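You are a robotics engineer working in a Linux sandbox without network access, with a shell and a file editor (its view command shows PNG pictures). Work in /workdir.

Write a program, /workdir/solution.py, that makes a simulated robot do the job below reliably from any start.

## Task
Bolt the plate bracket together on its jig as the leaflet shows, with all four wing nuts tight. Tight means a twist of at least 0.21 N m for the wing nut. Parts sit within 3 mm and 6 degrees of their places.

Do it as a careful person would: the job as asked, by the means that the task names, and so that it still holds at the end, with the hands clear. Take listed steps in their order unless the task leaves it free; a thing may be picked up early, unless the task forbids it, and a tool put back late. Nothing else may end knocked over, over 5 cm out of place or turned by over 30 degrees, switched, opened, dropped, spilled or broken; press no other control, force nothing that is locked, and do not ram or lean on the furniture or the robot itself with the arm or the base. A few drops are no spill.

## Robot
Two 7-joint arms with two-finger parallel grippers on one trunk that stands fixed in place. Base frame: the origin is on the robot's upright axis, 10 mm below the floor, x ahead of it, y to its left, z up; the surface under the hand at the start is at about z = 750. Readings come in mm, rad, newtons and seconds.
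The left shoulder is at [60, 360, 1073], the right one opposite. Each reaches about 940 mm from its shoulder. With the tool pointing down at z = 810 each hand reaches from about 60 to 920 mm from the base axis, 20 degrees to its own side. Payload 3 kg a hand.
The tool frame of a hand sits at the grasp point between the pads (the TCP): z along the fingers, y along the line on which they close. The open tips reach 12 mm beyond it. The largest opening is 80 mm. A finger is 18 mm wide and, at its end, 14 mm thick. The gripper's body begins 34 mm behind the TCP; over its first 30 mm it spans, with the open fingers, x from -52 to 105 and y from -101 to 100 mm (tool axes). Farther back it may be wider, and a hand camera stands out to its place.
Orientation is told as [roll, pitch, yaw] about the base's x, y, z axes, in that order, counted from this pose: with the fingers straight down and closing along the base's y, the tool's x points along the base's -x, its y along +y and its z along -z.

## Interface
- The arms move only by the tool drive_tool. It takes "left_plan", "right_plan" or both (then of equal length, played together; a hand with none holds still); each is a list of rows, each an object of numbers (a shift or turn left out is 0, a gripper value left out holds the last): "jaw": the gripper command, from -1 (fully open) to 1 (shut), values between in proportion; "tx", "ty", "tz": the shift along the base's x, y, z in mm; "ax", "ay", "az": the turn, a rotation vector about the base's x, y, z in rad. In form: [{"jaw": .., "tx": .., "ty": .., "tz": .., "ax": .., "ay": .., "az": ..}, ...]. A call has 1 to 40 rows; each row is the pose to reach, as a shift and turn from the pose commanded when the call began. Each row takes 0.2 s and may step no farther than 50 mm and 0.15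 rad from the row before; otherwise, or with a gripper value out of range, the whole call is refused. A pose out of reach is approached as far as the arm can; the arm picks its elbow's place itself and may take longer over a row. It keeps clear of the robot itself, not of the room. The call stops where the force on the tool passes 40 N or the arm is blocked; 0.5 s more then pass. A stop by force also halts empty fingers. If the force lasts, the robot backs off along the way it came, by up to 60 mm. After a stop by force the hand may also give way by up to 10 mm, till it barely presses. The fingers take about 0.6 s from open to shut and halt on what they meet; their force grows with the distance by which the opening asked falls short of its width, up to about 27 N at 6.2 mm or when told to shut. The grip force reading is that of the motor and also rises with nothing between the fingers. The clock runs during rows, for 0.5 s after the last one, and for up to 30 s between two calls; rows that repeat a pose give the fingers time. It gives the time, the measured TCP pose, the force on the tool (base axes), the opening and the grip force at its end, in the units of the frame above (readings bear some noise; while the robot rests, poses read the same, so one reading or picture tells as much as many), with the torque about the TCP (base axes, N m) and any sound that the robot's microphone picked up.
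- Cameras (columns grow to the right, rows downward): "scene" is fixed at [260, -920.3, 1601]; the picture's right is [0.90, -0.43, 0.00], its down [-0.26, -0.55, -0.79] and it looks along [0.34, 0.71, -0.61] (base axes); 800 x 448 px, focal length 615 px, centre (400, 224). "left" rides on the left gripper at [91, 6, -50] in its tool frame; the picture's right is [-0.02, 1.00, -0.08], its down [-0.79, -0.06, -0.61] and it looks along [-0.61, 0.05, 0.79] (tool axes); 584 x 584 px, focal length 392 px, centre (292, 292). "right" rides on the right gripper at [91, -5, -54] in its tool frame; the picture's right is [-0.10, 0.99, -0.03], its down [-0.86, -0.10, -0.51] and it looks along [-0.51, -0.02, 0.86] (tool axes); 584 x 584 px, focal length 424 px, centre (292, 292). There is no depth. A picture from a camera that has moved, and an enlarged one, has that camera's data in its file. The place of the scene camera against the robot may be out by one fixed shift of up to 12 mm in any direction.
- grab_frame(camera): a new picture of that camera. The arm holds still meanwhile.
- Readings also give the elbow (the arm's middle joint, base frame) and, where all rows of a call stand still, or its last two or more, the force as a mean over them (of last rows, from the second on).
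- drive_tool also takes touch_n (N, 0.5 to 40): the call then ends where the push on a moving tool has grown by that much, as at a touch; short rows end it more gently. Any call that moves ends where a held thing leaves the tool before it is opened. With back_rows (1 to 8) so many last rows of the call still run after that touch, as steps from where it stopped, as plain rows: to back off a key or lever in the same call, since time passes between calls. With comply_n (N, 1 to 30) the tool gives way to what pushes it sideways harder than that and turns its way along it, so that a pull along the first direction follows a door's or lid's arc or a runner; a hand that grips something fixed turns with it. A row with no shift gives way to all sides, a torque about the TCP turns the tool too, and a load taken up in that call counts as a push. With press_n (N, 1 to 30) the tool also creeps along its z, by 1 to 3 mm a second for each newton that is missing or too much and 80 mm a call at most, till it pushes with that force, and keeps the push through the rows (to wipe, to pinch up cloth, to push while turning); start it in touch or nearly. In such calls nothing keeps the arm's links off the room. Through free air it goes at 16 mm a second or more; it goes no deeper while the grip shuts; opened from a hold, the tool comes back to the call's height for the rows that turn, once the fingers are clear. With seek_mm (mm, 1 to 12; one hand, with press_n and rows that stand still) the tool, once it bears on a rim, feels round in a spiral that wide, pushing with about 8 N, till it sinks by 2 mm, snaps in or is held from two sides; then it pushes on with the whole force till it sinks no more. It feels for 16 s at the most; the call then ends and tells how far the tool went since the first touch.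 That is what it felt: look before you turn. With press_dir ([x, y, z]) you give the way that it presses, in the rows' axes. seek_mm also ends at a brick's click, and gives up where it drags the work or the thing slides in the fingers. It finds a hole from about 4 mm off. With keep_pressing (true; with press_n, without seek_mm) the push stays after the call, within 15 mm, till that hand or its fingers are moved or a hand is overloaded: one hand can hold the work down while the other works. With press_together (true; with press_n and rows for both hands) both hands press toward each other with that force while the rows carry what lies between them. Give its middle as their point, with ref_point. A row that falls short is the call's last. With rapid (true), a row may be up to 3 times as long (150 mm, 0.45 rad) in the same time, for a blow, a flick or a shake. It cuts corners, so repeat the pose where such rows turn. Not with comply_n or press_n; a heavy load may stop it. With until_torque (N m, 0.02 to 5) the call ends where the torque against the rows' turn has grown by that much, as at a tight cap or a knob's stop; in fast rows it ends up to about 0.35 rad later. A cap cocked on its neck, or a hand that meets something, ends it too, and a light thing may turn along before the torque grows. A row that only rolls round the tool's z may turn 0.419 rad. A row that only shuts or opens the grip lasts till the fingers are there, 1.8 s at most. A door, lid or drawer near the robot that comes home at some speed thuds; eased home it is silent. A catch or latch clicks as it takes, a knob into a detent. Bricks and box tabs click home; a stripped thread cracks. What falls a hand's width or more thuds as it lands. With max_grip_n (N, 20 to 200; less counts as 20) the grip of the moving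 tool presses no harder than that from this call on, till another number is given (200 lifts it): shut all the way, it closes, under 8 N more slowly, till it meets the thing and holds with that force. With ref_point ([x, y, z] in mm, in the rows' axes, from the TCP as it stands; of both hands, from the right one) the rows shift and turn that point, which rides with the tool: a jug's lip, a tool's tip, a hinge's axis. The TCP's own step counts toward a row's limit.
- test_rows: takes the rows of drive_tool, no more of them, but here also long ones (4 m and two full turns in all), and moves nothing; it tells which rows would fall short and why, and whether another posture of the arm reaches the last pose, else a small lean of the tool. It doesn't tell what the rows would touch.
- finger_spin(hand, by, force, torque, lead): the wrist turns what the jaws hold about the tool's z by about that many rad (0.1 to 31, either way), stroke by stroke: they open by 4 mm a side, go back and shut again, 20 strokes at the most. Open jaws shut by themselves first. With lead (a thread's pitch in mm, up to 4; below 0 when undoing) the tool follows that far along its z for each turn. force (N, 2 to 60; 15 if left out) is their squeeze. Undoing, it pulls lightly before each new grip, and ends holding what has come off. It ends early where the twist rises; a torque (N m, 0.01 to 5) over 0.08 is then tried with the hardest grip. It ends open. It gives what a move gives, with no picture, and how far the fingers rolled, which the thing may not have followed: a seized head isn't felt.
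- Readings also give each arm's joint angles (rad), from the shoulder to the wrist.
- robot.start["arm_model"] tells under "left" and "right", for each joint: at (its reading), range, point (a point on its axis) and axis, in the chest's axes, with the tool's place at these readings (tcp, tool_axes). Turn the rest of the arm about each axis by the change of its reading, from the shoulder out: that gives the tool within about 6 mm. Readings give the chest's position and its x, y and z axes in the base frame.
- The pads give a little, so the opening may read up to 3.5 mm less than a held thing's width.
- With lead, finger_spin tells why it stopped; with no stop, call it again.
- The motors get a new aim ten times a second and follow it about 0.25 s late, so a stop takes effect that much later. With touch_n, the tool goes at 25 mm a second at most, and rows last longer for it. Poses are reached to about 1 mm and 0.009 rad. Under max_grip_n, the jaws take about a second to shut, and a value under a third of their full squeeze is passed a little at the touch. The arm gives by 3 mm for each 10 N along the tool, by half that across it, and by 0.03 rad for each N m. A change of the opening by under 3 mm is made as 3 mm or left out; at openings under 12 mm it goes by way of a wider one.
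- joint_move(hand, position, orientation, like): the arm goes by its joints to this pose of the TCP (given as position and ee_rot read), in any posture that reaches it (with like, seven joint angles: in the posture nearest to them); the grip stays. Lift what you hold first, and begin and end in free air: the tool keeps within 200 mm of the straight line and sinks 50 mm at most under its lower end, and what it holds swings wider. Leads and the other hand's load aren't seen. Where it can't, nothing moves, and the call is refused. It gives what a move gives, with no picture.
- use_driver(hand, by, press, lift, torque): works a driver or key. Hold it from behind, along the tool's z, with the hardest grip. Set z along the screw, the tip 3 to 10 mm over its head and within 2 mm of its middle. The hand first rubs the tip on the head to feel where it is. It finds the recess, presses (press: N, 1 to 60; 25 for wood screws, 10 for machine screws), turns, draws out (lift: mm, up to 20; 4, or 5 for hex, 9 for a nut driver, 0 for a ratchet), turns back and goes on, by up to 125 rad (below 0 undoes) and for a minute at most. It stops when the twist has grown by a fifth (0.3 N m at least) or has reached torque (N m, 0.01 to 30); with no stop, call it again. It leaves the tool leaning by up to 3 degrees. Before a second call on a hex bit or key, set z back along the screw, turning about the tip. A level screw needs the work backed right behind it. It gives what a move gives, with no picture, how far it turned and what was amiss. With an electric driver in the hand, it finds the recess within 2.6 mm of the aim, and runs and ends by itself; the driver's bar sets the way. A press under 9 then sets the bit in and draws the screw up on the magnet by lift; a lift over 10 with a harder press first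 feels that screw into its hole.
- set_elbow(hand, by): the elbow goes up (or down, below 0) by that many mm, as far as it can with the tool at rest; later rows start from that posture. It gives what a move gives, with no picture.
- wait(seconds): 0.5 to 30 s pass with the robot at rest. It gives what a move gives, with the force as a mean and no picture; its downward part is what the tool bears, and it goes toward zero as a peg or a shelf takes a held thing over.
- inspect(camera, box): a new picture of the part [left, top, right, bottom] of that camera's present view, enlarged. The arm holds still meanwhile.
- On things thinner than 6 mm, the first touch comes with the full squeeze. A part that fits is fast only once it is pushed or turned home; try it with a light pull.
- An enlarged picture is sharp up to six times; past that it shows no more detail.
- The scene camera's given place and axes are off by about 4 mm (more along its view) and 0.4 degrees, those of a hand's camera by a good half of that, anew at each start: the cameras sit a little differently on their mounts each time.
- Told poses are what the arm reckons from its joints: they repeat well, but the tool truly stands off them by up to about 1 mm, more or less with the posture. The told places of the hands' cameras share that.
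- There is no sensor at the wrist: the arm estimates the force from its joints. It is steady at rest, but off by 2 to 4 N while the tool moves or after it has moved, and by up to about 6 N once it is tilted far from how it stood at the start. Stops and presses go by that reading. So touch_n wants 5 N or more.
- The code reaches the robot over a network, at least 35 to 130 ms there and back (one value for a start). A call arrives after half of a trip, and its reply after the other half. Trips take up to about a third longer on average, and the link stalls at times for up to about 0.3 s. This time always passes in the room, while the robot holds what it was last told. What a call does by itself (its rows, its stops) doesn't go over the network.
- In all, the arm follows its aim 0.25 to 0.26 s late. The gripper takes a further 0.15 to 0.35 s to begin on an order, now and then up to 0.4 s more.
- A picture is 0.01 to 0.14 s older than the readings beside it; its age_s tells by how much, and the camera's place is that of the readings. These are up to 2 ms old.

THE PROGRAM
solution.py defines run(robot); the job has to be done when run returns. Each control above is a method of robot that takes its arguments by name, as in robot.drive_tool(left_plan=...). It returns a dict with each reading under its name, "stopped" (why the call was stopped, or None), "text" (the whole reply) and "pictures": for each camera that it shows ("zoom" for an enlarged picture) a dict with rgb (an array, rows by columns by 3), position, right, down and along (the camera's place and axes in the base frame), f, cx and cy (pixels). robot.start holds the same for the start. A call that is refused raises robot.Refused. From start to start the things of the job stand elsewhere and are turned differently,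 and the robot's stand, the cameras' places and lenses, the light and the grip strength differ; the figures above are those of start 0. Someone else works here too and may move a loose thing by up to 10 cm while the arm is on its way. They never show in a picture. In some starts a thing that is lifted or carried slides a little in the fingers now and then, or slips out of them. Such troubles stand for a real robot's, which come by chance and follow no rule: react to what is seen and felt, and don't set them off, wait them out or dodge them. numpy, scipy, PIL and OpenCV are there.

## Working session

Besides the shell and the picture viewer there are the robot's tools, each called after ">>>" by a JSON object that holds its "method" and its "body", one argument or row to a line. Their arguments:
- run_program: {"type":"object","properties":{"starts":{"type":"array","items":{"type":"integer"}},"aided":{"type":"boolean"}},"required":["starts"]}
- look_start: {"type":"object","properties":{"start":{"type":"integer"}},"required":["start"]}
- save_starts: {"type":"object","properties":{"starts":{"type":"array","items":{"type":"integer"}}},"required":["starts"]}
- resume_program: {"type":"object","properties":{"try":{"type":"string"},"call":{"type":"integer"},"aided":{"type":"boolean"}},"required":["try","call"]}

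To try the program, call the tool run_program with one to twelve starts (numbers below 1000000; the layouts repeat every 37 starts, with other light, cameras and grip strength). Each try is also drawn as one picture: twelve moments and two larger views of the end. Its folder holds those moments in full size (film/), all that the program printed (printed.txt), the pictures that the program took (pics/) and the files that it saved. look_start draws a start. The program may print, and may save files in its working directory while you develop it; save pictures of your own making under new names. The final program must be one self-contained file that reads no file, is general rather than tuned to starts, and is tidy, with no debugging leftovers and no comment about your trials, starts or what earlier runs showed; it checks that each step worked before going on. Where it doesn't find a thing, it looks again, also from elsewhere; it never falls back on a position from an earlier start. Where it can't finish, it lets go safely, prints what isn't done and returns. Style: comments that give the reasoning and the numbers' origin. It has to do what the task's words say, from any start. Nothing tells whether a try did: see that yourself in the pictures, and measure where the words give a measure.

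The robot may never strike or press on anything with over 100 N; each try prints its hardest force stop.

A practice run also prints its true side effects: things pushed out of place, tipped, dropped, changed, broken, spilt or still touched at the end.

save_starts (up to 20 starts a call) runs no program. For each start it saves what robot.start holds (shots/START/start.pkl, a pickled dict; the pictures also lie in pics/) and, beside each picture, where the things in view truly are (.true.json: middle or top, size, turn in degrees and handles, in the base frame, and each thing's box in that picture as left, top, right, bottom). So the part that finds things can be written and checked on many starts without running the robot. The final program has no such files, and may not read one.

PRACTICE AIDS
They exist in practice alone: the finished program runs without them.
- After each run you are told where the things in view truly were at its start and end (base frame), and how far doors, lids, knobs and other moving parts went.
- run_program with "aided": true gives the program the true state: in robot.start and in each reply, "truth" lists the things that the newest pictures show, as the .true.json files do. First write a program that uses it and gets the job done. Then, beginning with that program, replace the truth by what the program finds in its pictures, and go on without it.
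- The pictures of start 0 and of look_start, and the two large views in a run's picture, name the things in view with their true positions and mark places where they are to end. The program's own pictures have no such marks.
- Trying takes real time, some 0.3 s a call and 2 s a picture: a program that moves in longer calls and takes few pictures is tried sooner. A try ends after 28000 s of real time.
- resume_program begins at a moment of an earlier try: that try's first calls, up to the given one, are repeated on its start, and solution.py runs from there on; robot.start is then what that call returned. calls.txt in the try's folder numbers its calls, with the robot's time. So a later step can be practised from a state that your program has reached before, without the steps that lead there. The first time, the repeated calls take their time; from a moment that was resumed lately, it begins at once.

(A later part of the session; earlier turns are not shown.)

View /workdir/tmp/m.jpg

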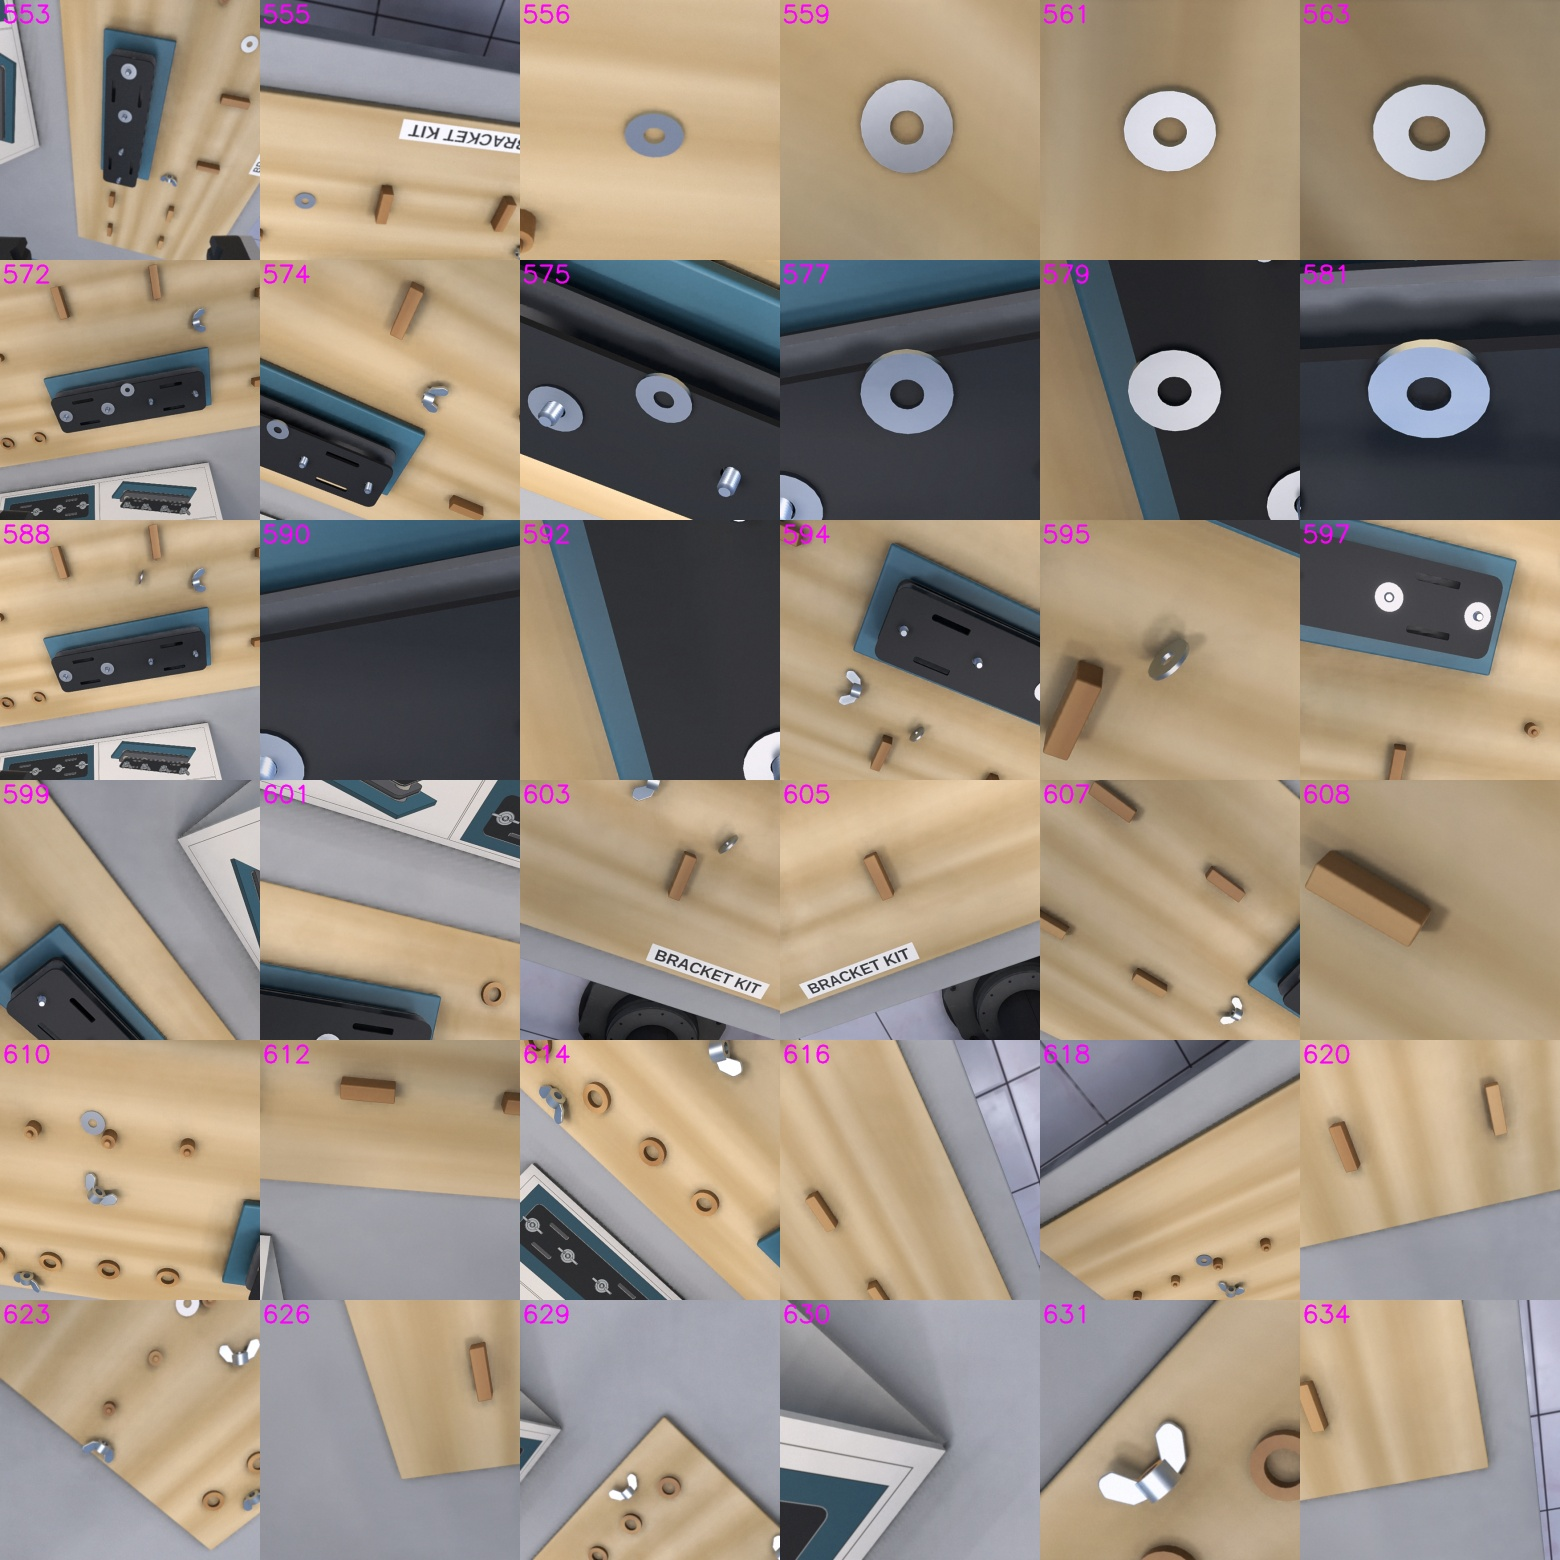

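```bash
cd /workdir && cat src/c_kit.py src/g_plan.py
```

```text
# ---------------------------------------------------------------------------
# The kit, measured in close-up pictures. A part's frame has its origin in the
# middle of its foot and z up as it is assembled. The board's frame lies on the
# board's top under the middle of the jig, y along the row of sockets.
# ---------------------------------------------------------------------------

HEX = 1 / np.sqrt(3)  # a hexagon's corner radius for each mm across its flats
STATIONS = (-90.0, -30.0, 30.0, 90.0)  # sockets along the jig, holes along the plates
TABLE = -9.0
TABLE_EDGE = -265.0
TABLE_END = 580.0
JIG_TOP = 10.0
SOCKET_TOP = 21.6
SOCKET_FLOOR = 17.8
REST_TOP = 14.0
PEG_TOP = 9.7
BOLT_LENGTH = 38.8
BRACKET_TOP = 73.0  # that of a wing nut on its bolt's tip
PITCH = 1.0  # of an M6 thread
PEGS = [shift(-86, -170 - 58 * k, 0) for k in range(4)]
WOOD_RINGS = [shift(55, -170 - 58 * k, 0) for k in range(4)]
CRADLES = [shift(-136, 0, REST_TOP)] + [shift(-40, y, REST_TOP) @ turn(0, 0, np.pi / 2) for y in (200, 310)]
RESTS = [cradle @ shift(0, y, -REST_TOP) for cradle in CRADLES for y in (-60, 60)]  # two bear each sheet
LABEL = oblong(9, 60, 0, 0, -210.5)
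SLOT_RIMS = [oblong(2.5, 15, 3, 2.4, x, y) for x in (-17, 17) for y in (-60, 60)]
WING = np.array([(4, 1.1), (10.9, 3.3), (16.1, 11.1), (15.3, 14.8), (13.4, 16.5), (9.1, 15.9), (4, 6.1)])


def tube(radius, bore, height):
    """The solid and the two rims of a bored cylinder."""
    return [prism(ring(radius, 0), height)], [(ring(bore, 0), -UP), (ring(bore, height), UP)]


def sheet(thickness, slots):
    holes = [ring(3.6, thickness, 24, 0, y) for y in STATIONS]
    return Shape([prism(oblong(28, 104, 0, 9), thickness)], [(rim, UP) for rim in holes + slots], 2.0)


def wing_nut():
    hub, rims = tube(6.5, 3.25, 8.0)
    wings = [tuple(np.c_[side * WING[:, 0], np.full(len(WING), y), WING[:, 1]] for y in (-1.27, 1.27))
             for side in (1, -1)]
    return Shape(hub + wings, rims)


def bolt_end(length, radius=3.0):
    """The chamfered end of a bolt's shank, as far as it stands out."""
    chamfer = ring(radius, BOLT_LENGTH + 2 - radius)
    return [(ring(radius, BOLT_LENGTH - length), chamfer), (chamfer, ring(2, BOLT_LENGTH))]


class BoltShape(Shape):
    """A camera sees into a lying bolt's thread: the outline is ragged, and slimmer on average."""

    def __init__(self):
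        head = [prism(ring(10 * HEX, 0, 6), 3.9)]
        super().__init__(head + bolt_end(BOLT_LENGTH - 3.9))
        self.slim = Shape(head + bolt_end(BOLT_LENGTH - 3.9, 2.7))

    def ragged(self, pose):
        return abs(pose[2, 2]) < 0.8

    def edges(self, pose, eye):
        return self.slim.edges(pose, eye) if self.ragged(pose) else super().edges(pose, eye)

    @staticmethod
    def thread(pose, eye):
        """Points all over the shank, and the way that the thread runs there."""
        across = np.tile(unit(np.cross(pose[:3, 2], pose[:3, 3] - eye)), (70, 1))
        axis = apply(pose, np.outer(np.linspace(6, BOLT_LENGTH - 2, 70), UP))
        return axis + np.resize((-1.6, 0, 1.6), (70, 1)) * across, across


def leaflet():
    """A card that leans back, with the frame and the dark panel that are printed on it."""
    lean = turn(0, -60 * DEG, 0)
    drawn = [oblong(133, 205, 0, 0, 141), oblong(34, 92.5, 0, 0, 46, -102.5)]
    return Shape([tuple(apply(lean, face) for face in block((0, 305), (-214, 214), (-1, 0)))],
                 [(apply(lean, outline), lean[:3, 2]) for outline in drawn], 6)


BOARD = Shape([block((-225, 104), (-389, 389), (TABLE, 0))], [(LABEL, UP)], 2)
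JIG = Shape([block((-45, 45), (-120, 120), (0, JIG_TOP))]
            + [prism(ring(10.4, JIG_TOP, 24, 0, y), SOCKET_TOP - JIG_TOP) for y in STATIONS], spacing=4)
BRACKET = Shape([block((-45, 45), (-120, 120), (0, BRACKET_TOP))], spacing=50)
SOCKET = Shape([prism(ring(10.4, JIG_TOP), SOCKET_TOP - JIG_TOP)], [(ring(10.6 * HEX, SOCKET_TOP, 6), UP)], 0.6)
WOOD_RING = Shape(*tube(11, 6.5, 5))
PEG = Shape([prism(ring(5.3, 0), PEG_TOP), prism(ring(2.3, PEG_TOP), 2)])
REST = Shape([block((-18, 18), (-4.2, 4.2), (0, REST_TOP))])
LEAFLET = leaflet()
SLOTS = Shape([prism(rim, 0.01) for rim in SLOT_RIMS], spacing=2)
BOLT_TIP = Shape(bolt_end(6), spacing=0.4)
BOLT_SHANK = Shape(bolt_end(32))  # as far as it stands out of the first plate
# Bolt and washer are of one metal, so the bolt's end alone is hard to make out on it.
BOLT_IN_WASHER = Shape(bolt_end(6.4) + [prism(ring(9, BOLT_LENGTH - 8), 1.6)],
                       [(ring(3.3, BOLT_LENGTH - 6.4), UP)], 0.5)


class Kind:
    """A kind of part: how many there are, in how many turns about its axis it looks the
    same (24 for round), and how else it can lie or lean, as (tilt, roll) in degrees."""

    def __init__(self, name, shape, count, fold, lying=(), leaning=()):
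        self.name, self.shape, self.count, self.fold = name, shape, count, fold
        self.height = shape.corners[:, 2].max()
        yaws = [turn(0, 0, yaw * DEG) for yaw in np.arange(0, 360, 7.5 if self.height > 30 else 15)]
        self.standing = [self.resting(yaw) for yaw in YAWS[:24 // fold]]
        self.lying, self.leaning = ([self.resting(yaw @ turn(0, lean * DEG, 0) @ turn(0, 0, roll * DEG))
                                     for lean, roll in attitudes for yaw in yaws] for attitudes in (lying, leaning))
        self.steady_tilts = np.array([0] + [lean * DEG for lean, _ in lying])

    def rests_level(self, pose, slack=8):
        """Whether the part could stay in this attitude on a level top, give or take so many degrees."""
        return np.abs(self.steady_tilts - tilt(pose)).min() < slack * DEG

    def resting(self, attitude):
        """The pose with its middle over the origin and its lowest point on z = 0."""
        pose = placed(attitude, 0) @ shift(-self.shape.middle)
        return shift(0, 0, -apply(pose, self.shape.corners)[:, 2].min()) @ pose


BOLT = Kind("bolt", BoltShape(), 4, 6, [(93.4, 30)], [(lean, 30) for lean in (20, 45, 70, 116, 140, 165)])
PLATE = Kind("plate", sheet(3, SLOT_RIMS), 2, 2)
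LINER = Kind("liner", sheet(5, []), 1, 2)
SPACER = Kind("spacer", Shape(*tube(9, 3.5, 16)), 4, 24, [(90, 0)], [(lean, 0) for lean in range(15, 90, 15)])
WASHER = Kind("washer", Shape(*tube(9, 3.3, 1.6)), 4, 24, [], [(lean, 0) for lean in range(15, 75, 15)])
NUT = Kind("wing nut", wing_nut(), 4, 2,  # it rests on its hub and one wing, both wings, or the wings alone
           [(90, 73), (90, 90), (90, 107), (120, 90), (180, 0)],
           itertools.product(range(20, 161, 28), range(0, 180, 30)))
SHEETS, SMALL_PARTS = (PLATE, LINER), (BOLT, SPACER, WASHER, NUT)

# A part that is there has about 0.85 of its edges borne out; clutter seldom gives more than 0.45.
FAINT, HINTED, SEEN, SURE = 0.25, 0.38, 0.5, 0.72


class Part:
    def __init__(self, kind, pose, support, eye=None):
        self.kind, self.shape, self.pose, self.support = kind, kind.shape, pose, support
        self.eye = eye  # as long as it has been seen from one place only
        self.seat = None  # once it is fitted
        self.staged = False  # set down by the robot where it is easy to take
        self.failed_grips = []
        self.stuck = False  # no way to move it was found

    @property
    def middle(self):
        return apply(self.pose, self.shape.middle)

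    @property
    def certain(self):
        """Whether one view is proof enough of it."""
        return self.support > SURE and self.kind.rests_level(self.pose)

    @property
    def upright(self):
        return tilt(self.pose) < 25 * DEG or self.kind in (PLATE, LINER, WASHER)

    def among(self, parts):
        """Whether one of the parts is of this one's kind and fills its place."""
        return any(np.linalg.norm(other.middle - self.middle) < 8 + self.shape.radius / 8
                   for other in parts if other.kind is self.kind)


# ---------------------------------------------------------------------------
# Choosing how to take a part and where to put it. Costs are 0 for what is
# easy and grow by about 1 with each thing that is close to failing.
# ---------------------------------------------------------------------------

FIT, STAND, SHIFT = "fit", "stand up", "shift"
WING_EDGES = np.array([(15.0, 0, 9.2), (7.7, 0, 13.4)])  # facing points on the two long edges of a wing
WING_PADS = np.array([3.0, 0, 5.2])  # from there to the pads' middles, so that they clear the hub by 3 mm
PLAY = 4.0  # between each open finger and the part
DODGES = ([(0, 0, 0)], [(0, 0, cant) for cant in (5, 9, 13, 18, 24)],  # tried in turn; see grips
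          list(itertools.product((-7, -4, 4, 7), (0,), (0, 18))),
          list(itertools.product((-3, 0, 3), (-14, 14), (0, 18))))
LEANS = [np.eye(4)] + [turn(yaw[:3, 0] * lean * DEG) for lean in (15, 30) for yaw in YAWS[::6]]
Pinch = collections.namedtuple("Pinch", "ends bite leans uses risk pads", defaults=[0, 0])
Grip = collections.namedtuple("Grip", "cost arm tool width opening uses")
Move = collections.namedtuple("Move", "cost part grip use")
Nudge = collections.namedtuple("Nudge", "arm tool way press")


def pinches(part):
    """The ways to take a part: the two points that the pads meet, how far past them the
    fingertips should reach, the leans (degrees) about that line, what it is good for, a
    cost for its risk, and how far from those points the pads' middles are to be."""
    kind, pose = part.kind, part.pose
    wide = (0, 6, -6, 13, -13, 22, -22, 32, -32)

    def across(z, width, direction):
        return apply(pose, (0, 0, z)) + np.outer((-0.5, 0.5), width * direction)

    if kind in SHEETS:
        edges = across(kind.height / 2, 56, pose[:3, 0])
        faces = across(kind.height / 2, kind.height, pose[:3, 2]) + 21 * np.sign(pose[2, 0]) * pose[:3, 0]  # if on edge
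        return [Pinch(ends + along * pose[:3, 1], 7 if kind is PLATE else 4, wide[:5],
                      (SHIFT,) if along or ends is faces else (FIT, SHIFT))
                for along in range(-88, 89, 22) for ends in (edges, faces)]
    if kind is NUT:
        tips, hub = across(11.8, 32.2, pose[:3, 0]), Pinch(across(4, 13, pose[:3, 1]), 3, wide, (SHIFT,))
        if part.upright:
            return [Pinch(tips, 7, (0,), (FIT, SHIFT)), Pinch(tips, 7, wide[1:], (SHIFT,)), hub]
        # On its hub's side a nut rolls till one tip touches the board, and that tip may slip under
        # the finger. The raised wing, taken across its nearly parallel edges, is the safer hold.
        risk = 3 if abs(pose[2, 2]) < 0.3 else 0
        found = [Pinch(tips, 14, (0,), (STAND,), risk), Pinch(tips, 7, wide, (SHIFT,), risk), hub]
        for side in (1, -1):
            wing = pose @ np.diag([side, side, 1, 1])
            edges = Pinch(apply(wing, WING_EDGES), 7, (0, -8, -14), (STAND, SHIFT), 2 * (wing[2, 0] < -0.1),
                          wing[:3, :3] @ WING_PADS)
            found += [edges, edges._replace(leans=wide[3:], uses=(SHIFT,)),
                      Pinch(across(8.2, 16.5, pose[:3, 2]) + 7 * wing[:3, 0], 6, wide, (SHIFT,), 1)]
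        return found
    if part.upright:
        z, width, bite = {BOLT: (32, 6, 7), SPACER: (10, 18, 6), WASHER: (0.8, 18, 3)}[kind]
        return [Pinch(across(z, width, yaw[:3, 0]), bite, wide, (FIT, SHIFT)) for yaw in YAWS[:12]]
    side = unit(np.cross(pose[:3, 2], UP))
    if kind is BOLT:
        return [Pinch(across(28, 6, side), 6, (-24, -28, -32), (STAND,))] + [
            Pinch(across(z, width, direction), 5, wide, (SHIFT,)) for z, width, direction
            in ((18, 6, side), (30, 6, side), (2, 11.5, side), (BOLT_LENGTH / 2, BOLT_LENGTH, pose[:3, 2]))]
    return [Pinch(across(8, 18, side), 7, wide, (STAND, SHIFT)), Pinch(across(8, 16, pose[:3, 2]), 5, wide, (SHIFT,))]


def crowding(relief, tool, fingers):
    """The cost of how near the hand comes to other things."""
    gap = relief.clearance(apply(tool, BODY_SKIN), 6)
    if gap < 2:
        return np.inf
    return np.interp(gap, (2, 10), (1, 0)) + 0.4 * sum(relief.clearance(fingers, margin) < -1 for margin in (3, 6))


def within_reach(arm, tool):
    """The cost of a pose and the pose, leaned outward by the few degrees that the pads
    forgive if the arm can't take it otherwise."""
    for lean in range(8):
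        axis = np.cross(unit((tool[:3, 3] - arm.shoulder) * (1, 1, 0)), UP)
        pose = about(tool[:3, 3], turn(axis * lean * DEG)) @ tool if lean else tool
        strain = arm.strain(pose)
        if np.isfinite(strain) or not 760 < np.linalg.norm((tool[:3, 3] - arm.shoulder)[:2]) < 960:
            break
    return strain + 0.5 * lean, pose


def grips(part, arms, relief, dodges, wanted=(FIT, STAND, SHIFT)):
    """The grips in which the arms can take a part, the best first. To get at a part that lies
    against or across something, a dodge moves the pads sideways (mm), turns them (degrees),
    or cants the hand along with the part's slope (by up to so many degrees)."""
    found = []
    for pinch, flip, play, dodge in itertools.product(pinches(part), (1, -1), (PLAY, PLAY / 2), dodges):
        offset, skew, cant = np.multiply(dodge, (1, DEG, DEG))
        line = flip * (pinch.ends[1] - pinch.ends[0])
        slope = np.arcsin(unit(line)[2])
        cant = np.clip(slope, -cant, cant)
        if abs(slope - cant) > 32 * DEG:  # steeper than friction holds
            continue
        width = np.linalg.norm(line) * np.cos(slope - cant)
        depth = pinch.bite + width / 2 * np.tan(abs(slope - cant)) - FINGERTIP
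        # Openings under 14 mm can't be set directly, and a sheet's face may slant between the fingers.
        opening = max(30 if part.kind in SHEETS else 14, round(width + 2 * play))
        sweep = np.vstack([finger_skin(round(width)), finger_skin(opening)])
        square = (shift(pinch.ends.mean(0) + pinch.pads)
                  @ turn(0, 0, heading(line) + skew - np.pi / 2) @ turn(cant, 0, 0))
        # Stood up the other way round, a part would tip the camera into the board.
        backward = part.kind is not SPACER and square[:3, 0] @ part.pose[:3, 2] > 0.2
        uses = [use for use in pinch.uses if use in wanted and (use == SHIFT or not any(dodge))
                and not (use == STAND and backward)]
        for lean, arm in itertools.product(pinch.leans if uses else (), arms):
            # On a leaning pad the low corner reaches deepest; what is stood up sticks out foot first.
            aside = 0 if part.upright else 4 if lean < -15 else -4 if lean > 15 or pinch.uses == (STAND,) else 0
            strain, tool = within_reach(arm, square @ turn(0, lean * DEG, 0) @ DOWN @ shift(offset - aside, 0, depth))
            if np.isinf(strain):
                continue
            # The fingertips may just touch what the part lies on.
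            tool[2, 3] += max(0, -0.8 - relief.clearance(apply(tool, sweep), round(play / 2)))
            ends = apply(inverse(tool), pinch.ends)
            bite = min(FINGERTIP - ends[:, 2].max(), ends[:, 2].min() - PAD_TOP - 2, PAD - np.abs(ends[:, 0]).max())
            if bite < 1.1:  # a shutting finger would ride up on the part
                continue
            cost = (pinch.risk + strain + crowding(relief, tool, apply(tool, sweep))
                    + np.interp(bite, (0.7, 3), (1.5, 0)) + np.interp(abs(slope - cant) / DEG, (20, 32), (0, 4))
                    + (PLAY - play) / 2 + (abs(lean) / 20 if part.upright or STAND not in pinch.uses else 0)
                    + np.interp(np.linalg.norm(pinch.ends.mean(0) - part.middle), (20, 90), (0, 2))
                    + sum(np.linalg.norm(tool - failed) < 3 and tool[:3, 0] @ failed[:3, 0] > 0.9
                          for failed in part.failed_grips) ** 2)
            if np.isfinite(cost):
                found.append(Grip(cost, arm, tool, width, opening, uses))
    return sorted(found, key=lambda grip: grip.cost)


class Planner:
    """Plans for one part, whose seat is a pose in the board's frame."""

    def __init__(self, bench, arms, part, seat, others=None):
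        self.bench, self.arms, self.part, self.seat = bench, arms, part, seat
        self.relief = bench.relief(bench.parts(without=part) if others is None else others)

    def spots(self):
        """Free places to set the part down, with costs, for an arm that can then fit it."""
        board, kind = self.bench.board, self.part.kind
        goal = apply(board, self.seat[:3, 3])
        fitter = min(self.arms, key=lambda arm: np.linalg.norm(goal - arm.shoulder))
        if kind is WASHER:  # on a rest its rim stands free for the fingers
            points, radii = [apply(board @ rest, (x, 0, REST_TOP)) for rest in RESTS for x in (-7, 7)], (12, 30)
        else:
            points, radii = apply(board, grid(380, 20)), (22, 44)
        free = self.relief.heights < points[0][2] + 0.5
        if kind is not WASHER:
            free &= self.relief.heights > self.bench.level - 0.5
        room = cv2.distanceTransform(free.astype(np.uint8), cv2.DIST_L2, 3)
        spots = []
        for point in points:
            radius = room[tuple((point[:2] - Relief.CORNER).astype(int))]
            cost = np.interp(radius, radii, (2, 0), left=np.inf) + within_reach(fitter, fitter.posed(point))[0]
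            if np.isfinite(cost):
                spots.append((cost + np.linalg.norm(point - (goal + self.part.middle) / 2) / 500, point))
        return sorted(spots, key=lambda spot: spot[0])

    def fittings(self, arm, hold):
        """Poses of the tool that bring the part onto its seat; a nut with the wrist wound back for a long turn."""
        kind, seat = self.part.kind, self.bench.board @ self.seat
        if kind is NUT:
            return [(0, seat @ turn(0, 0, arm.wound_back - arm.attitude(seat @ inverse(hold))[1]) @ inverse(hold))]
        return [(0, seat @ yaw @ inverse(hold)) for yaw in YAWS[::24 // kind.fold]]

    def set_downs(self, arm, tool, hold, use):
        """Poses of the tool that set the part down: level as it was taken, or tipped about
        the fingers' line toward upright. The hand's body stops that tipping near 55 degrees;
        the part falls the rest of the way by itself, if it is well short of the angle at
        which it would topple back: 47 degrees for a nut or spacer, 18 for a bolt."""
        kind = self.part.kind
        if kind in SHEETS:
            poses = [self.bench.board @ cradle @ yaw for cradle in CRADLES for yaw in YAWS[::12]]
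            slant = rotvec(aligning(-hold[2, :3], UP))  # in the fingers; the hand may have no room to level all of it
            free = [pose for pose in poses if self.relief.clearance(apply(pose, SHEET_FACE), 6) > -1]
            lift = 24 * np.linalg.norm(slant)  # which keeps the low side over the rests' ends
            return [(2 * share, shift(0, 0, 0.5 + share * lift) @ pose @ turn(share * slant) @ inverse(hold))
                    for share in (0, 0.3, 0.6) for pose in free]
        tips = [(1, np.eye(4))]
        if self.part.upright:
            tips.append((0, aligning((tool @ hold)[:3, 2], UP)))
        if use == STAND:
            axis = (tool @ hold)[:3, 2] * (np.sign(hold[0, 2]) if kind is SPACER else 1)
            whole = np.arctan2(abs(np.cross(axis, UP) @ tool[:3, 1]), axis[2])
            most = (9 if kind is BOLT else 38) * DEG
            tips = [turn(tool[:3, 1] * (whole - short)) for short in np.linspace(0.2, 1, 9) * most]
            shares = [np.arccos(tip[2, :3] @ axis) / most for tip in tips]
            tips = [(3 * share ** 3, tip) for share, tip in zip(shares, tips) if 0.35 < share < 1.01]
            # From upside down a nut takes several goes, by way of the other attitudes in which it rests.
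            tips += [(2 + steady, turn(tool[:3, 1] * (whole - steady - 4 * DEG)))
                     for steady in set(kind.steady_tilts) if 0 < steady < np.arccos(axis[2]) - 20 * DEG]
        options = []
        for extra, tip in tips:
            for yaw in YAWS[::2]:
                pose = kind.resting(yaw @ tip @ tool @ hold)
                # Lying with its foot away from the robot, a part is easiest to stand up.
                askew = 0 if use == STAND or self.part.upright else 1 + pose[0, 2]
                options.append((extra + askew, pose @ inverse(hold)))
        least = 60 if use == SHIFT and self.part.staged else 0  # where it lies now has proved no good
        spots = [(cost, point) for cost, point in self.spots if np.linalg.norm((point - arm.shoulder)[:2]) < 810
                 and np.linalg.norm(point - self.part.middle) > least][:60]
        return ((cost + extra, shift(point + 0.5 * UP) @ pose) for (cost, point), (extra, pose)
                in sorted(itertools.product(spots, options), key=lambda pair: pair[0][0] + pair[1][0]))

    def release(self, grip, hold, use, bound=np.inf):
        """The cost and the tool's pose of the best place to let go, if it costs less than the bound."""
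        if use == FIT and self.seat[1, 3] not in grip.arm.stations and len(grip.arm.stations) < len(STATIONS):
            return np.inf, None
        sweep = np.vstack([finger_skin(round(grip.width)), finger_skin(round(grip.width + 2 * PLAY))])
        best = np.inf, None
        options = self.fittings(grip.arm, hold) if use == FIT else self.set_downs(grip.arm, grip.tool, hold, use)
        for cost, tool in options:
            if cost > min(bound, best[0]) - 0.1:
                break
            strain, tool = within_reach(grip.arm, tool) if use == FIT else (grip.arm.strain(tool), tool)
            if cost + strain >= min(bound, best[0]):
                continue
            fall = max(0, 0.5 - self.relief.clearance(apply(tool, sweep), 1))
            if fall > 5:
                continue
            tool = shift(0, 0, fall) @ tool
            swing = abs(grip.arm.attitude(tool)[1] - grip.arm.attitude(grip.tool)[1])
            cost += strain + fall / 5 + swing / 20 + crowding(self.relief, tool, apply(tool, sweep))
            if cost < min(bound, best[0]) and use == SHIFT and self.part.kind is BOLT and not self.part.upright:
                # To stand a bolt up the hand leans, and its camera then needs room low over the board.
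                cost += 3 * (not grips(Part(BOLT, tool @ hold, 1), self.arms, self.relief, DODGES[0], [STAND]))
            if cost < min(bound, best[0]):
                best = cost, tool
        return best

    def move(self, arms, uses):
        """The best next move with the part: the one that gets on with the job, unless
        setting it down at a better place first makes that much easier."""
        part, best = self.part, Move(np.inf, self.part, None, None)
        for dodges in DODGES:
            options = grips(part, arms, self.relief, dodges, uses)
            for use, grip in itertools.product(uses, options):
                detour = 0 if use != SHIFT else 20 if part.staged else 3
                if use in grip.uses and detour + grip.cost < best.cost - 0.3:
                    hold = inverse(grip.tool) @ part.pose
                    cost = detour + grip.cost + self.release(grip, hold, use, best.cost - detour - grip.cost)[0]
                    if cost < best.cost:
                        best = Move(cost, part, grip, use)
            if best.cost < 7:
                break
        return best

    def slides(self, least):
        """Free paths for the part to slide on: first the shortest to where it can be taken, then the longest."""
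        part, paths = self.part, []
        points = apply(part.pose, part.shape.points[::3])
        for length, yaw in itertools.product((20, 40, 70, 110), YAWS[::6 if part.kind in SHEETS else 2]):
            way = (turn(0, 0, heading(part.pose[:3, 1])) @ yaw)[:3, 0] * length
            path = np.linspace(0 * way, way, 1 + length // 3)
            # It may graze things by 2 mm, and go on lying under what it lies under now.
            beneath = np.min([self.relief.under(points + path[:, None] + aside) for aside in ring(2.5, 0, 4)], 0)
            sunk = points[:, 2] + 2 < beneath
            if np.mean(sunk & ~sunk[0], 1).max() < 0.01 and self.bench.on_table(points + way).all():
                pose = shift(path[-3]) @ part.pose  # the fingers start a little behind it
                moved = Part(part.kind, self.relief.laid(pose) if part.kind in SHEETS else pose, part.support)
                costs = [grip.cost for grip in grips(moved, self.arms, self.relief, DODGES[0] + DODGES[1])]
                from_jig = np.linalg.norm(moved.middle - self.bench.board[:3, 3])
                rank = min(costs) + length / 30 if costs and length >= least else 30 - (length + from_jig) / 60
                paths.append((rank, path))
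        return [path for _, path in sorted(paths, key=lambda entry: entry[0])]

    def pushes(self, own, path):
        """Poses of the shut fingers squarely behind the part, as low as the path allows."""
        part, ahead = self.part, turn(0, 0, heading(path[-1]))
        for lean, aside, yaw in itertools.product(LEANS, (0, 3, -3, 6, -6, 9, -9), YAWS[::6]):
            tool = shift(part.middle + aside * ahead[:3, 1]) @ lean @ ahead @ yaw @ DOWN
            tool[:2, 3] -= FINGERTIP * tool[:2, 2]
            while own.clearance(apply(tool, SHUT_TIPS), 4) < 0:
                tool = shift(-ahead[:3, 0]) @ tool
            tool[2, 3] += 0.3 - self.relief.clearance(np.vstack(apply(tool, finger_skin(0)) + path[:, None]), 2)
            if apply(tool, SHUT_TIPS)[:, 2].min() > self.bench.level + SOCKET_TOP:  # grazing the stack would tip it
                tool[2, 3] += 2.5
            tips = apply(tool, SHUT_TIPS)
            if np.percentile(own.under(tips + 14 * ahead[:3, 0]) - tips[:, 2], 90) > 2.5:
                yield tool, None

    def drags(self, own):
        """Poses of the shut fingers on top of the part, those that bear nearest to its middle first.
        Not for what may lie on the stack: 1 N on its edge tips it."""
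        part, asides, found = self.part, grid(24, 2), []
        for lean, yaw in itertools.product(LEANS, YAWS) if own.heights.max() < self.bench.level + SOCKET_TOP else ():
            tool = placed(self.bench.board, part.middle) @ lean @ yaw @ DOWN @ shift(0, 0, -FINGERTIP)
            tips, fingers = (apply(tool, points) + asides[:, None] for points in (SHUT_TIPS, finger_skin(0)))
            sunk = own.under(tips) - tips[..., 2]
            lifts = sunk.max(1)
            borne = sunk > lifts[:, None] - 0.5
            free = (borne.sum(1) > 1) & (lifts > (self.relief.under(fingers, 2) - fingers[..., 2]).max(1) + 0.5)
            contacts = np.mean(tips - part.middle, 1, where=borne[..., None])
            costs = np.where(free, np.hypot(*contacts.T[:2]) + np.hypot(*asides.T[:2]) / 5 + 10 * tilt(lean), np.inf)
            if free.any():
                found.append((costs.min(), shift((asides + np.outer(lifts, UP))[costs.argmin()]) @ tool))
        return [(tool, 5) for _, tool in sorted(found, key=lambda entry: entry[0])]

    def nudge(self, least):
        """Where the fingers can't get round the part, a push or a drag that touches nothing else."""
        own, fingers = Relief(0, [(self.part.shape, self.part.pose)]), finger_skin(0)
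        drags = self.drags(own)
        for path in self.slides(least):
            for tool, press in itertools.chain(self.pushes(own, path), drags):
                poses = [shift(step) @ tool for step in path]
                arm = min(self.arms, key=lambda arm: arm.strain(poses[0]) + arm.strain(poses[-1]))
                if all(arm.strain(pose) + crowding(self.relief, pose, apply(pose, fingers)) < 3
                       and self.relief.clearance(apply(pose, fingers), 2) > 0 for pose in poses):
                    return Nudge(arm, tool, path[-1], press)
        return None
```

```bash
cd /workdir && cat src/h_look.py
```

```text
# ---------------------------------------------------------------------------
# Moving about and looking. One arm works while the other waits aside.
# ---------------------------------------------------------------------------

class Lookout:
    def __init__(self, robot):
        self.arms = [Arm(robot, "left"), Arm(robot, "right")]
        self.out = set(self.arms)  # the arms that aren't parked
        self.surveyed = collections.defaultdict(list)  # for each tile of the table, where it was seen from
        # Until the jig is found, only the table's height is known (the task gives it to 10 mm).
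        self.bench = Bench(shift(700, 0, 765), shift(1000, 0, 765))

    def nearest_arm(self, point):
        return min(self.arms, key=lambda arm: np.linalg.norm(point - arm.shoulder) - 150 * (arm in self.out))

    def aloft(self, arm, pose):
        """The pose, raised till the hand and its load clear all things by 6 mm."""
        relief = arm.skyline if arm.load else self.bench.overhead
        return shift(0, 0, max(0, 6 - relief.clearance(apply(pose, arm.outline()), 10))) @ pose

    def travel(self, arm, goal, opening=None):
        """Go to above a pose, turning the way that keeps the wrist within its range. A twisted arm
        that gets there first puts its load down: aside and high up, a slip could end on the floor."""
        for other in self.out - {arm}:
            self.park(other)
        self.cruise(arm, goal, opening)
        if not arm.reached(arm.aim) or (arm.twisted and not arm.load):
            self.park(arm)
            self.cruise(arm, goal, opening)
            if not arm.reached(arm.aim):
                raise Setback(f"the {arm.side} arm fell short of a pose")

    def cruise(self, arm, goal, opening=None):
        def leg(start, end):  # each a point, a lean and a roll
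            way = end - start
            swing = np.linalg.norm(way[3:] + (0, 0, 0, arm.bearing(end[:3]) - arm.bearing(start[:3])))
            rows = int(1 + max(np.linalg.norm(way[:3]) / 40, swing / 0.125))
            poses = [arm.posed(step[:3], step[3:6], step[6]) for step in np.linspace(start, end, 2 * rows + 1)]
            # The arm cuts corners, so it rises a row and a half ahead of what it has to clear.
            lifts = maximum_filter1d([(self.aloft(arm, pose) - pose)[2, 3] for pose in poses], 7)
            ending = [self.aloft(arm, poses[-1])] if lifts[-1] > 0.5 else []
            return [shift(0, 0, lift) @ pose for lift, pose in zip(lifts[::2], poses[::2])] + ending

        self.out.add(arm)
        here, there = (np.r_[self.aloft(arm, pose)[:3, 3], np.append(*arm.attitude(pose))] for pose in (arm.aim, goal))
        path = leg(here, there)
        if not all(np.isfinite(arm.strain(pose)) for pose in path[1:-1]):  # try standing the hand up midway
            midway = (here + there) / 2 * (1, 1, 1, 0, 0, 0, 1)
            path = min(path, leg(here, midway) + leg(midway, there)[1:],
                       key=lambda poses: sum(np.isinf(arm.strain(pose)) for pose in poses))
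        if stopped := arm.drive(path, opening, rest=2):
            raise Setback(f"the {arm.side} arm was stopped on its way: {stopped}")

    def park(self, arm):
        """Go aside and up. There a twisted arm has room to swing back."""
        x, y, _ = arm.shoulder
        pose = arm.posed(np.array([x + 380, 1.6 * y, self.bench.level + 260]))
        self.cruise(arm, pose)
        if not arm.reached(pose):  # caught at its joints' limits, it comes free only in small steps of the joints
            for joints in np.linspace(arm.joints, arm.easy_posture, 8)[1:]:
                arm.swing(self.aloft(arm, arm.tool_at(joints)), joints)
            self.cruise(arm, pose)
        if not arm.reached(pose):
            raise Setback(f"the {arm.side} arm can't be brought aside")
        if abs(arm.joints[2]) > 0.8:
            arm.swing(pose, arm.easy_posture)
        self.out.discard(arm)

    def viewpoints(self, arm, point, depth, leans=(0, 15, 30), angles=(15, 30, 42)):
        """Poses of the tool, with costs, whose camera sees a point that lies the depth
        beyond the TCP. The tool leans outward; the angles are those of the line of sight."""
        eye, found = arm.mount[:3, 3], []
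        for lean, roll, angle in itertools.product(leans, YAWS[::2], angles):
            pose = (shift(point) @ turn(0, 0, arm.bearing(point)) @ turn(0, -lean * DEG, 0) @ roll @ DOWN
                    @ shift((depth - eye[2]) * np.tan(angle * DEG) - eye[0], 0, -depth))
            cost = arm.strain(pose) + abs(lean) / 50
            if np.isfinite(cost) and self.aloft(arm, pose)[2, 3] < pose[2, 3] + 1:
                found.append((cost, pose))
        return found

    def go_to_see(self, arm, points, depth, earlier=(), part=None, **limits):
        """Go where the camera has the points in free sight, from another side than the earlier eyes."""
        middle = np.mean(points, 0)
        things = [(shape, inverse(pose)) for shape, pose in self.bench.things(self.bench.parts(without=part))
                  if np.linalg.norm(apply(pose, shape.middle) - middle) < shape.radius + 50]
        things.append((BOARD, inverse(self.bench.board)))

        def drawback(option):
            cost, pose = option
            eye = apply(pose, arm.mount[:3, 3])
            sight = unit(eye - middle)
            hidden = np.any([shape.hides(apply(back, points), apply(back, eye)) for shape, back in things], 0)
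            apart = min([np.arccos(min(1, sight @ unit(other - middle))) for other in earlier], default=np.pi)
            return (cost + arm.effort(pose) / 4 + 6 * hidden.mean() + np.interp(sight[2], (0.5, 0.8), (2, 0))
                    + np.interp(apart / DEG, (0, 25, 40), (6, 1, 0)))

        options = self.viewpoints(arm, middle, depth, **limits) or self.viewpoints(arm, middle, 2 * depth, **limits)
        if not options:
            raise Setback(f"the {arm.side} camera can't be brought to see a place")
        self.travel(arm, min(options, key=drawback)[1], None if arm.load else 70)

    def close_up(self, arm, points, margin, part=None):
        """An enlarged picture that knows which of the fitted bolts and nuts block it."""
        view = arm.look(points, margin)
        view.screens += [(other.shape, other.pose) for other in self.bench.fitted
                         if other.kind in (BOLT, NUT) and other is not part]
        return view

    def measure(self, arm, shape, guess, doubt, part=None):
        """A thing's pose from two close views, or None if it isn't within 8 mm of the guess."""
        eyes, good = [], []
        while len(good) < 2:
            if len(eyes) == len(good) + 2 + bool(good):
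                return None
            middle = apply(guess, shape.middle)
            # One view leaves the distance open: the next is searched along that line of sight.
            earlier = good[0].eye if good else part and part.eye
            shifts = [] if good else [grid(8, 0.8)]
            if earlier is not None:
                shifts.append(np.outer(np.arange(-25, 25, 0.5), unit(earlier - middle)))
            self.go_to_see(arm, (apply(guess, shape.corners[::4]) + middle) / 2 + 2 * UP, 95 + shape.radius, eyes, part)
            views = good + [self.close_up(arm, apply(guess, shape.corners), 16, part)]
            eyes.append(views[-1].eye)
            guesses = [about(middle, turn(0, 0, share * doubt[5] + end)) @ guess for share in (0, -0.5, 0.5, -1, 1)
                       for end in (0, np.pi)[:1 + shape.ragged(guess)]]  # a bolt's ends are easily mistaken
            leeway = np.multiply(doubt, (1, 1, 1 if good else 0.3, 1, 1, 1))
            pose, support = search(views, shape, guesses, np.vstack(shifts), leeway)
            if part and FAINT < support < SURE:
                spans = (0.15,) if part.kind.rests_level(guess) and support > SEEN else (0.5, 0.15)
                pose, support = tumble(views, shape, pose, leeway, spans)
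            if support > SEEN and views[-1].support(shape, pose) > SEEN:
                guess, good = pose, views
        return fit(good, shape, guess, doubt, 1)[0]

    def locate(self, arm, part):
        """Measure where a loose part lies. If it is gone, it is struck off the list."""
        lean = 0.03 if tilt(part.pose) < 3 * DEG else 0.2
        yaw = 0.03 if part.kind in SHEETS else 0.2
        if part.kind is BOLT and part.upright and self.bench.on_jig(part):
            yaw = 24 * DEG  # five guesses then cover every turn of its head
        doubt = (3, 3, 3, lean, lean, yaw)
        pose, part.eye = self.measure(arm, part.shape, part.pose, doubt, part), None
        if pose is None or not self.bench.settle(part, pose):
            self.bench.strike(part)
            raise Setback(f"no {part.kind.name} is where one was seen")

    def calibrate(self, arm, shape, guess):
        """Correct the camera's mount by six views of a landmark; gives the middle of its top."""
        point = apply(guess, shape.middle)
        options = [pose for cost, pose in self.viewpoints(arm, point, 120, (-25, -10, 5, 20, 35)) if cost < 1.4]

        def difference(one, other):  # leans count most: only they show the error along the tool
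            return (np.linalg.norm(one[:3, 0] - other[:3, 0]) + 2.5 * np.linalg.norm(one[:3, 2] - other[:3, 2])
                    + np.linalg.norm(apply(inverse(one), point) - apply(inverse(other), point)) / 200)

        chosen = sorted(options, key=arm.effort)[:1]
        while 0 < len(chosen) < 6:
            chosen.append(max(options, key=lambda pose: min(difference(pose, other) for other in chosen)))
        views, sightings = [], []
        for pose in sorted(chosen, key=lambda pose: arm.attitude(pose)[1]):
            self.travel(arm, pose, 70)
            view = arm.look(point, 34)
            pose, support = search([view], shape, [guess], grid(20, 0.8), (5, 5, 2, 0.001, 0.001, 0.03))
            if support > SEEN:
                views.append(view)
                sightings.append(pose)
        if len(views) < 4:
            raise Setback(f"the {arm.side} camera didn't find its landmark")
        correction, point, misses = calibrate(views, shape, sightings)
        if np.median(np.abs(misses)) > 0.3:
            raise Setback(f"the {arm.side} camera's views of its landmark disagree")
        arm.correction = arm.correction @ correction
        return point

    def find_jig(self, arm):
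        """The board's rough pose, looked for all over the table and from several places."""
        doubt = (8, 8, 4, 0.002, 0.002, 0.1)
        for x, y in ((540, 150), (540, -50), (540, 350), (440, 150), (680, 150)):
            self.travel(arm, shift(x, y, self.bench.level + 320) @ DOWN, 80)
            view = arm.look((x + 200, y, self.bench.level), 1000)
            guesses = [shift(x + 180, y, z) @ turn(0, 0, yaw * DEG) for yaw in range(-16, 17, 2) for z in (742, 756)]
            pose, support = search([view], JIG, guesses, grid(260, 4), doubt, 3, 6)
            if support > 0.6:
                return pose
        raise Setback("the jig wasn't found")

    def find_bench(self):
        """Find the board and the leaflet, calibrate both cameras and measure the sockets."""
        left, right = self.arms
        board = self.find_jig(left)
        self.bench = Bench(board, board @ shift(110, 0, TABLE))  # the leaflet at its nearest: at the board's edge
        socket = shift(0, min(STATIONS, key=lambda y: np.linalg.norm(apply(board, (0, y, 0)) - left.shoulder)), 0)
        board[:3, 3] += self.calibrate(left, SOCKET, board @ socket) - apply(board @ socket, SOCKET_TOP * UP)
        for y in (0, 100, -60):
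            self.travel(left, board @ shift(-140, y, 330) @ turn(0, -8 * DEG, 0) @ DOWN, 80)
            view = left.look(apply(board, (150, 0, 0)), 1000)
            board, _ = fit([view], JIG, board, (2, 2, 0.05, 1e-5, 1e-5, 0.1), 3)
            guesses = [board @ shift(200, 0, TABLE) @ turn(0, 0, yaw * DEG) for yaw in np.arange(-30, 30, 1.5)]
            pose, support = search([view], LEAFLET, guesses, grid(150, 3), (8, 8, 1, 0.002, 0.002, 0.1), 3)
            self.bench = Bench(board, pose if support > SEEN else board @ shift(110, 0, TABLE))
            if support > SEEN:
                break
        self.measure_sockets(left)
        self.survey(SHEETS, apply(board, (0, 250, 0)))
        self.calibrate(right, WOOD_RING, board @ WOOD_RINGS[-1])
        self.measure_sockets(right)

    def measure_sockets(self, arm):
        """Each arm misjudges its pose by up to 1 mm, so each measures the sockets that it can reach."""
        for y in STATIONS:
            guess = self.bench.board @ shift(0, y, 0)
            distances = {other: np.linalg.norm((guess[:3, 3] - other.shoulder)[:2]) for other in self.arms}
            if arm.side == "left" or distances[arm] <= max(790, min(distances.values())):
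                arm.stations[y] = self.measure(arm, SOCKET, guess, (3, 3, 1, 1e-5, 1e-5, 0.003))
                if arm.stations[y] is None:
                    raise Setback("a socket wasn't found")
        self.go_to_see(arm, apply(self.bench.board, JIG.corners[4:8]), 290, angles=(24,))
        arm.overview = arm.aim
        arm.jig_seen = self.see_jig(arm)

    def see_jig(self, arm):
        """The jig's pose from the arm's overview; the last one seen, if too much of it is covered."""
        board = self.bench.board
        view = arm.look(board[:3, 3], 200)
        view.screens += [(part.shape, part.pose) for part in self.bench.parts()]
        for reach, yaws in ((6, (0,)), (110, range(-20, 21, 2))):
            pose, support = search([view], JIG, [board @ turn(0, 0, yaw * DEG) for yaw in yaws], grid(reach, 2),
                                   (5, 5, 4, 1e-5, 1e-5, 0.05), 2)
            if support > 0.6:  # the lens errs by up to 1 %, which the fit takes for distance
                return placed(pose, view.on_level(view.project(pose[:3, 3]), self.bench.level))
        if arm.jig_seen is None:
            raise Setback("the jig wasn't seen")
        return arm.jig_seen

    def check_jig(self, arm):
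        """The board lies loose on the table, and a finger that catches on it moves it. Follow any
        move that is more than the 1 mm by which the arm's posture alone can change the view."""
        self.travel(arm, arm.overview, 70)
        motion = self.see_jig(arm) @ inverse(arm.jig_seen)
        corners = apply(self.bench.board, JIG.corners)
        if np.linalg.norm(apply(motion, corners) - corners, axis=1).max() > 1.5:
            self.bench.lay_board(motion @ self.bench.board)
            for part in self.bench.parts():
                part.pose = motion @ part.pose
            for each in self.arms:
                each.jig_seen = motion @ each.jig_seen
                each.stations = {y: motion @ pose for y, pose in each.stations.items()}

    def survey(self, kinds, near):
        """Look over the board and the table round it, tile by tile outward from a point,
        till no part of these kinds is missing. Each survey looks from another side."""
        bench, small = self.bench, kinds is SMALL_PARTS
        half = 75 if small else 150
        middles = ([(x, y, 0) for x in (-190, -45, 100) for y in np.arange(-504, 505, 144)] if small
                   else [(-70, y, 0) for y in (250, 0, -250)])
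        middles.sort(key=lambda middle: np.linalg.norm(apply(bench.board, middle) - near)
                     + 500 * (abs(middle[1]) > 400))  # those past the board's ends come last
        examined = []
        for middle in middles:
            if not bench.missing(kinds):
                return
            tile = apply(bench.board, middle + grid(half, half))
            arm = self.nearest_arm(tile[4])
            try:
                self.go_to_see(arm, tile + 30 * UP, 240 if small else 340, self.surveyed[middle][-2:], angles=(24,))
            except Setback:
                continue
            view = arm.look(tile, 15 if small else 50)
            self.surveyed[middle].append(view.eye)
            for part in self.examine(arm, view, examined) if small else self.sheets_in(view, tile[4]):
                with contextlib.suppress(Setback):
                    self.locate(arm, part)

    def sheets_in(self, view, place):
        """Note the plates and the liner in a view. Gives the doubtful ones."""
        doubtful = []
        while self.bench.missing(SHEETS) and (part := self.bench.identify_sheet(view, place)):
            self.bench.loose.append(part)
            doubtful += [] if part.certain else [part]
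        return doubtful

    def examine(self, arm, view, examined):
        """Note the washers on the pegs, and enlarge each other place that may hold a part. Gives the doubtful ones."""
        bench, doubtful = self.bench, []
        for peg in PEGS if bench.missing([WASHER]) else ():
            guess = bench.board @ peg @ shift(0, 0, PEG_TOP)
            if view.shows(apply(guess, WASHER.shape.corners)).all():
                pose, support = search([view], WASHER.shape, [guess], grid(4, 1), (3, 3, 0.5, 0.01, 0.01, 0.01))
                if support > SEEN:
                    bench.add(Part(WASHER, pose, support, view.eye))
        kinds = [kind for kind in SMALL_PARTS if sum(part.kind is kind for part in bench.fitted) < kind.count]
        while (doubtful or bench.missing(kinds)) and (place := bench.clue(view, examined)) is not None:
            examined.append(place)
            close_up = self.close_up(arm, place, 40)
            if part := bench.identify(close_up, place, kinds):
                bench.add(part)
                if not part.certain and part in bench.loose:
                    doubtful.append(part)
        return doubtful
```

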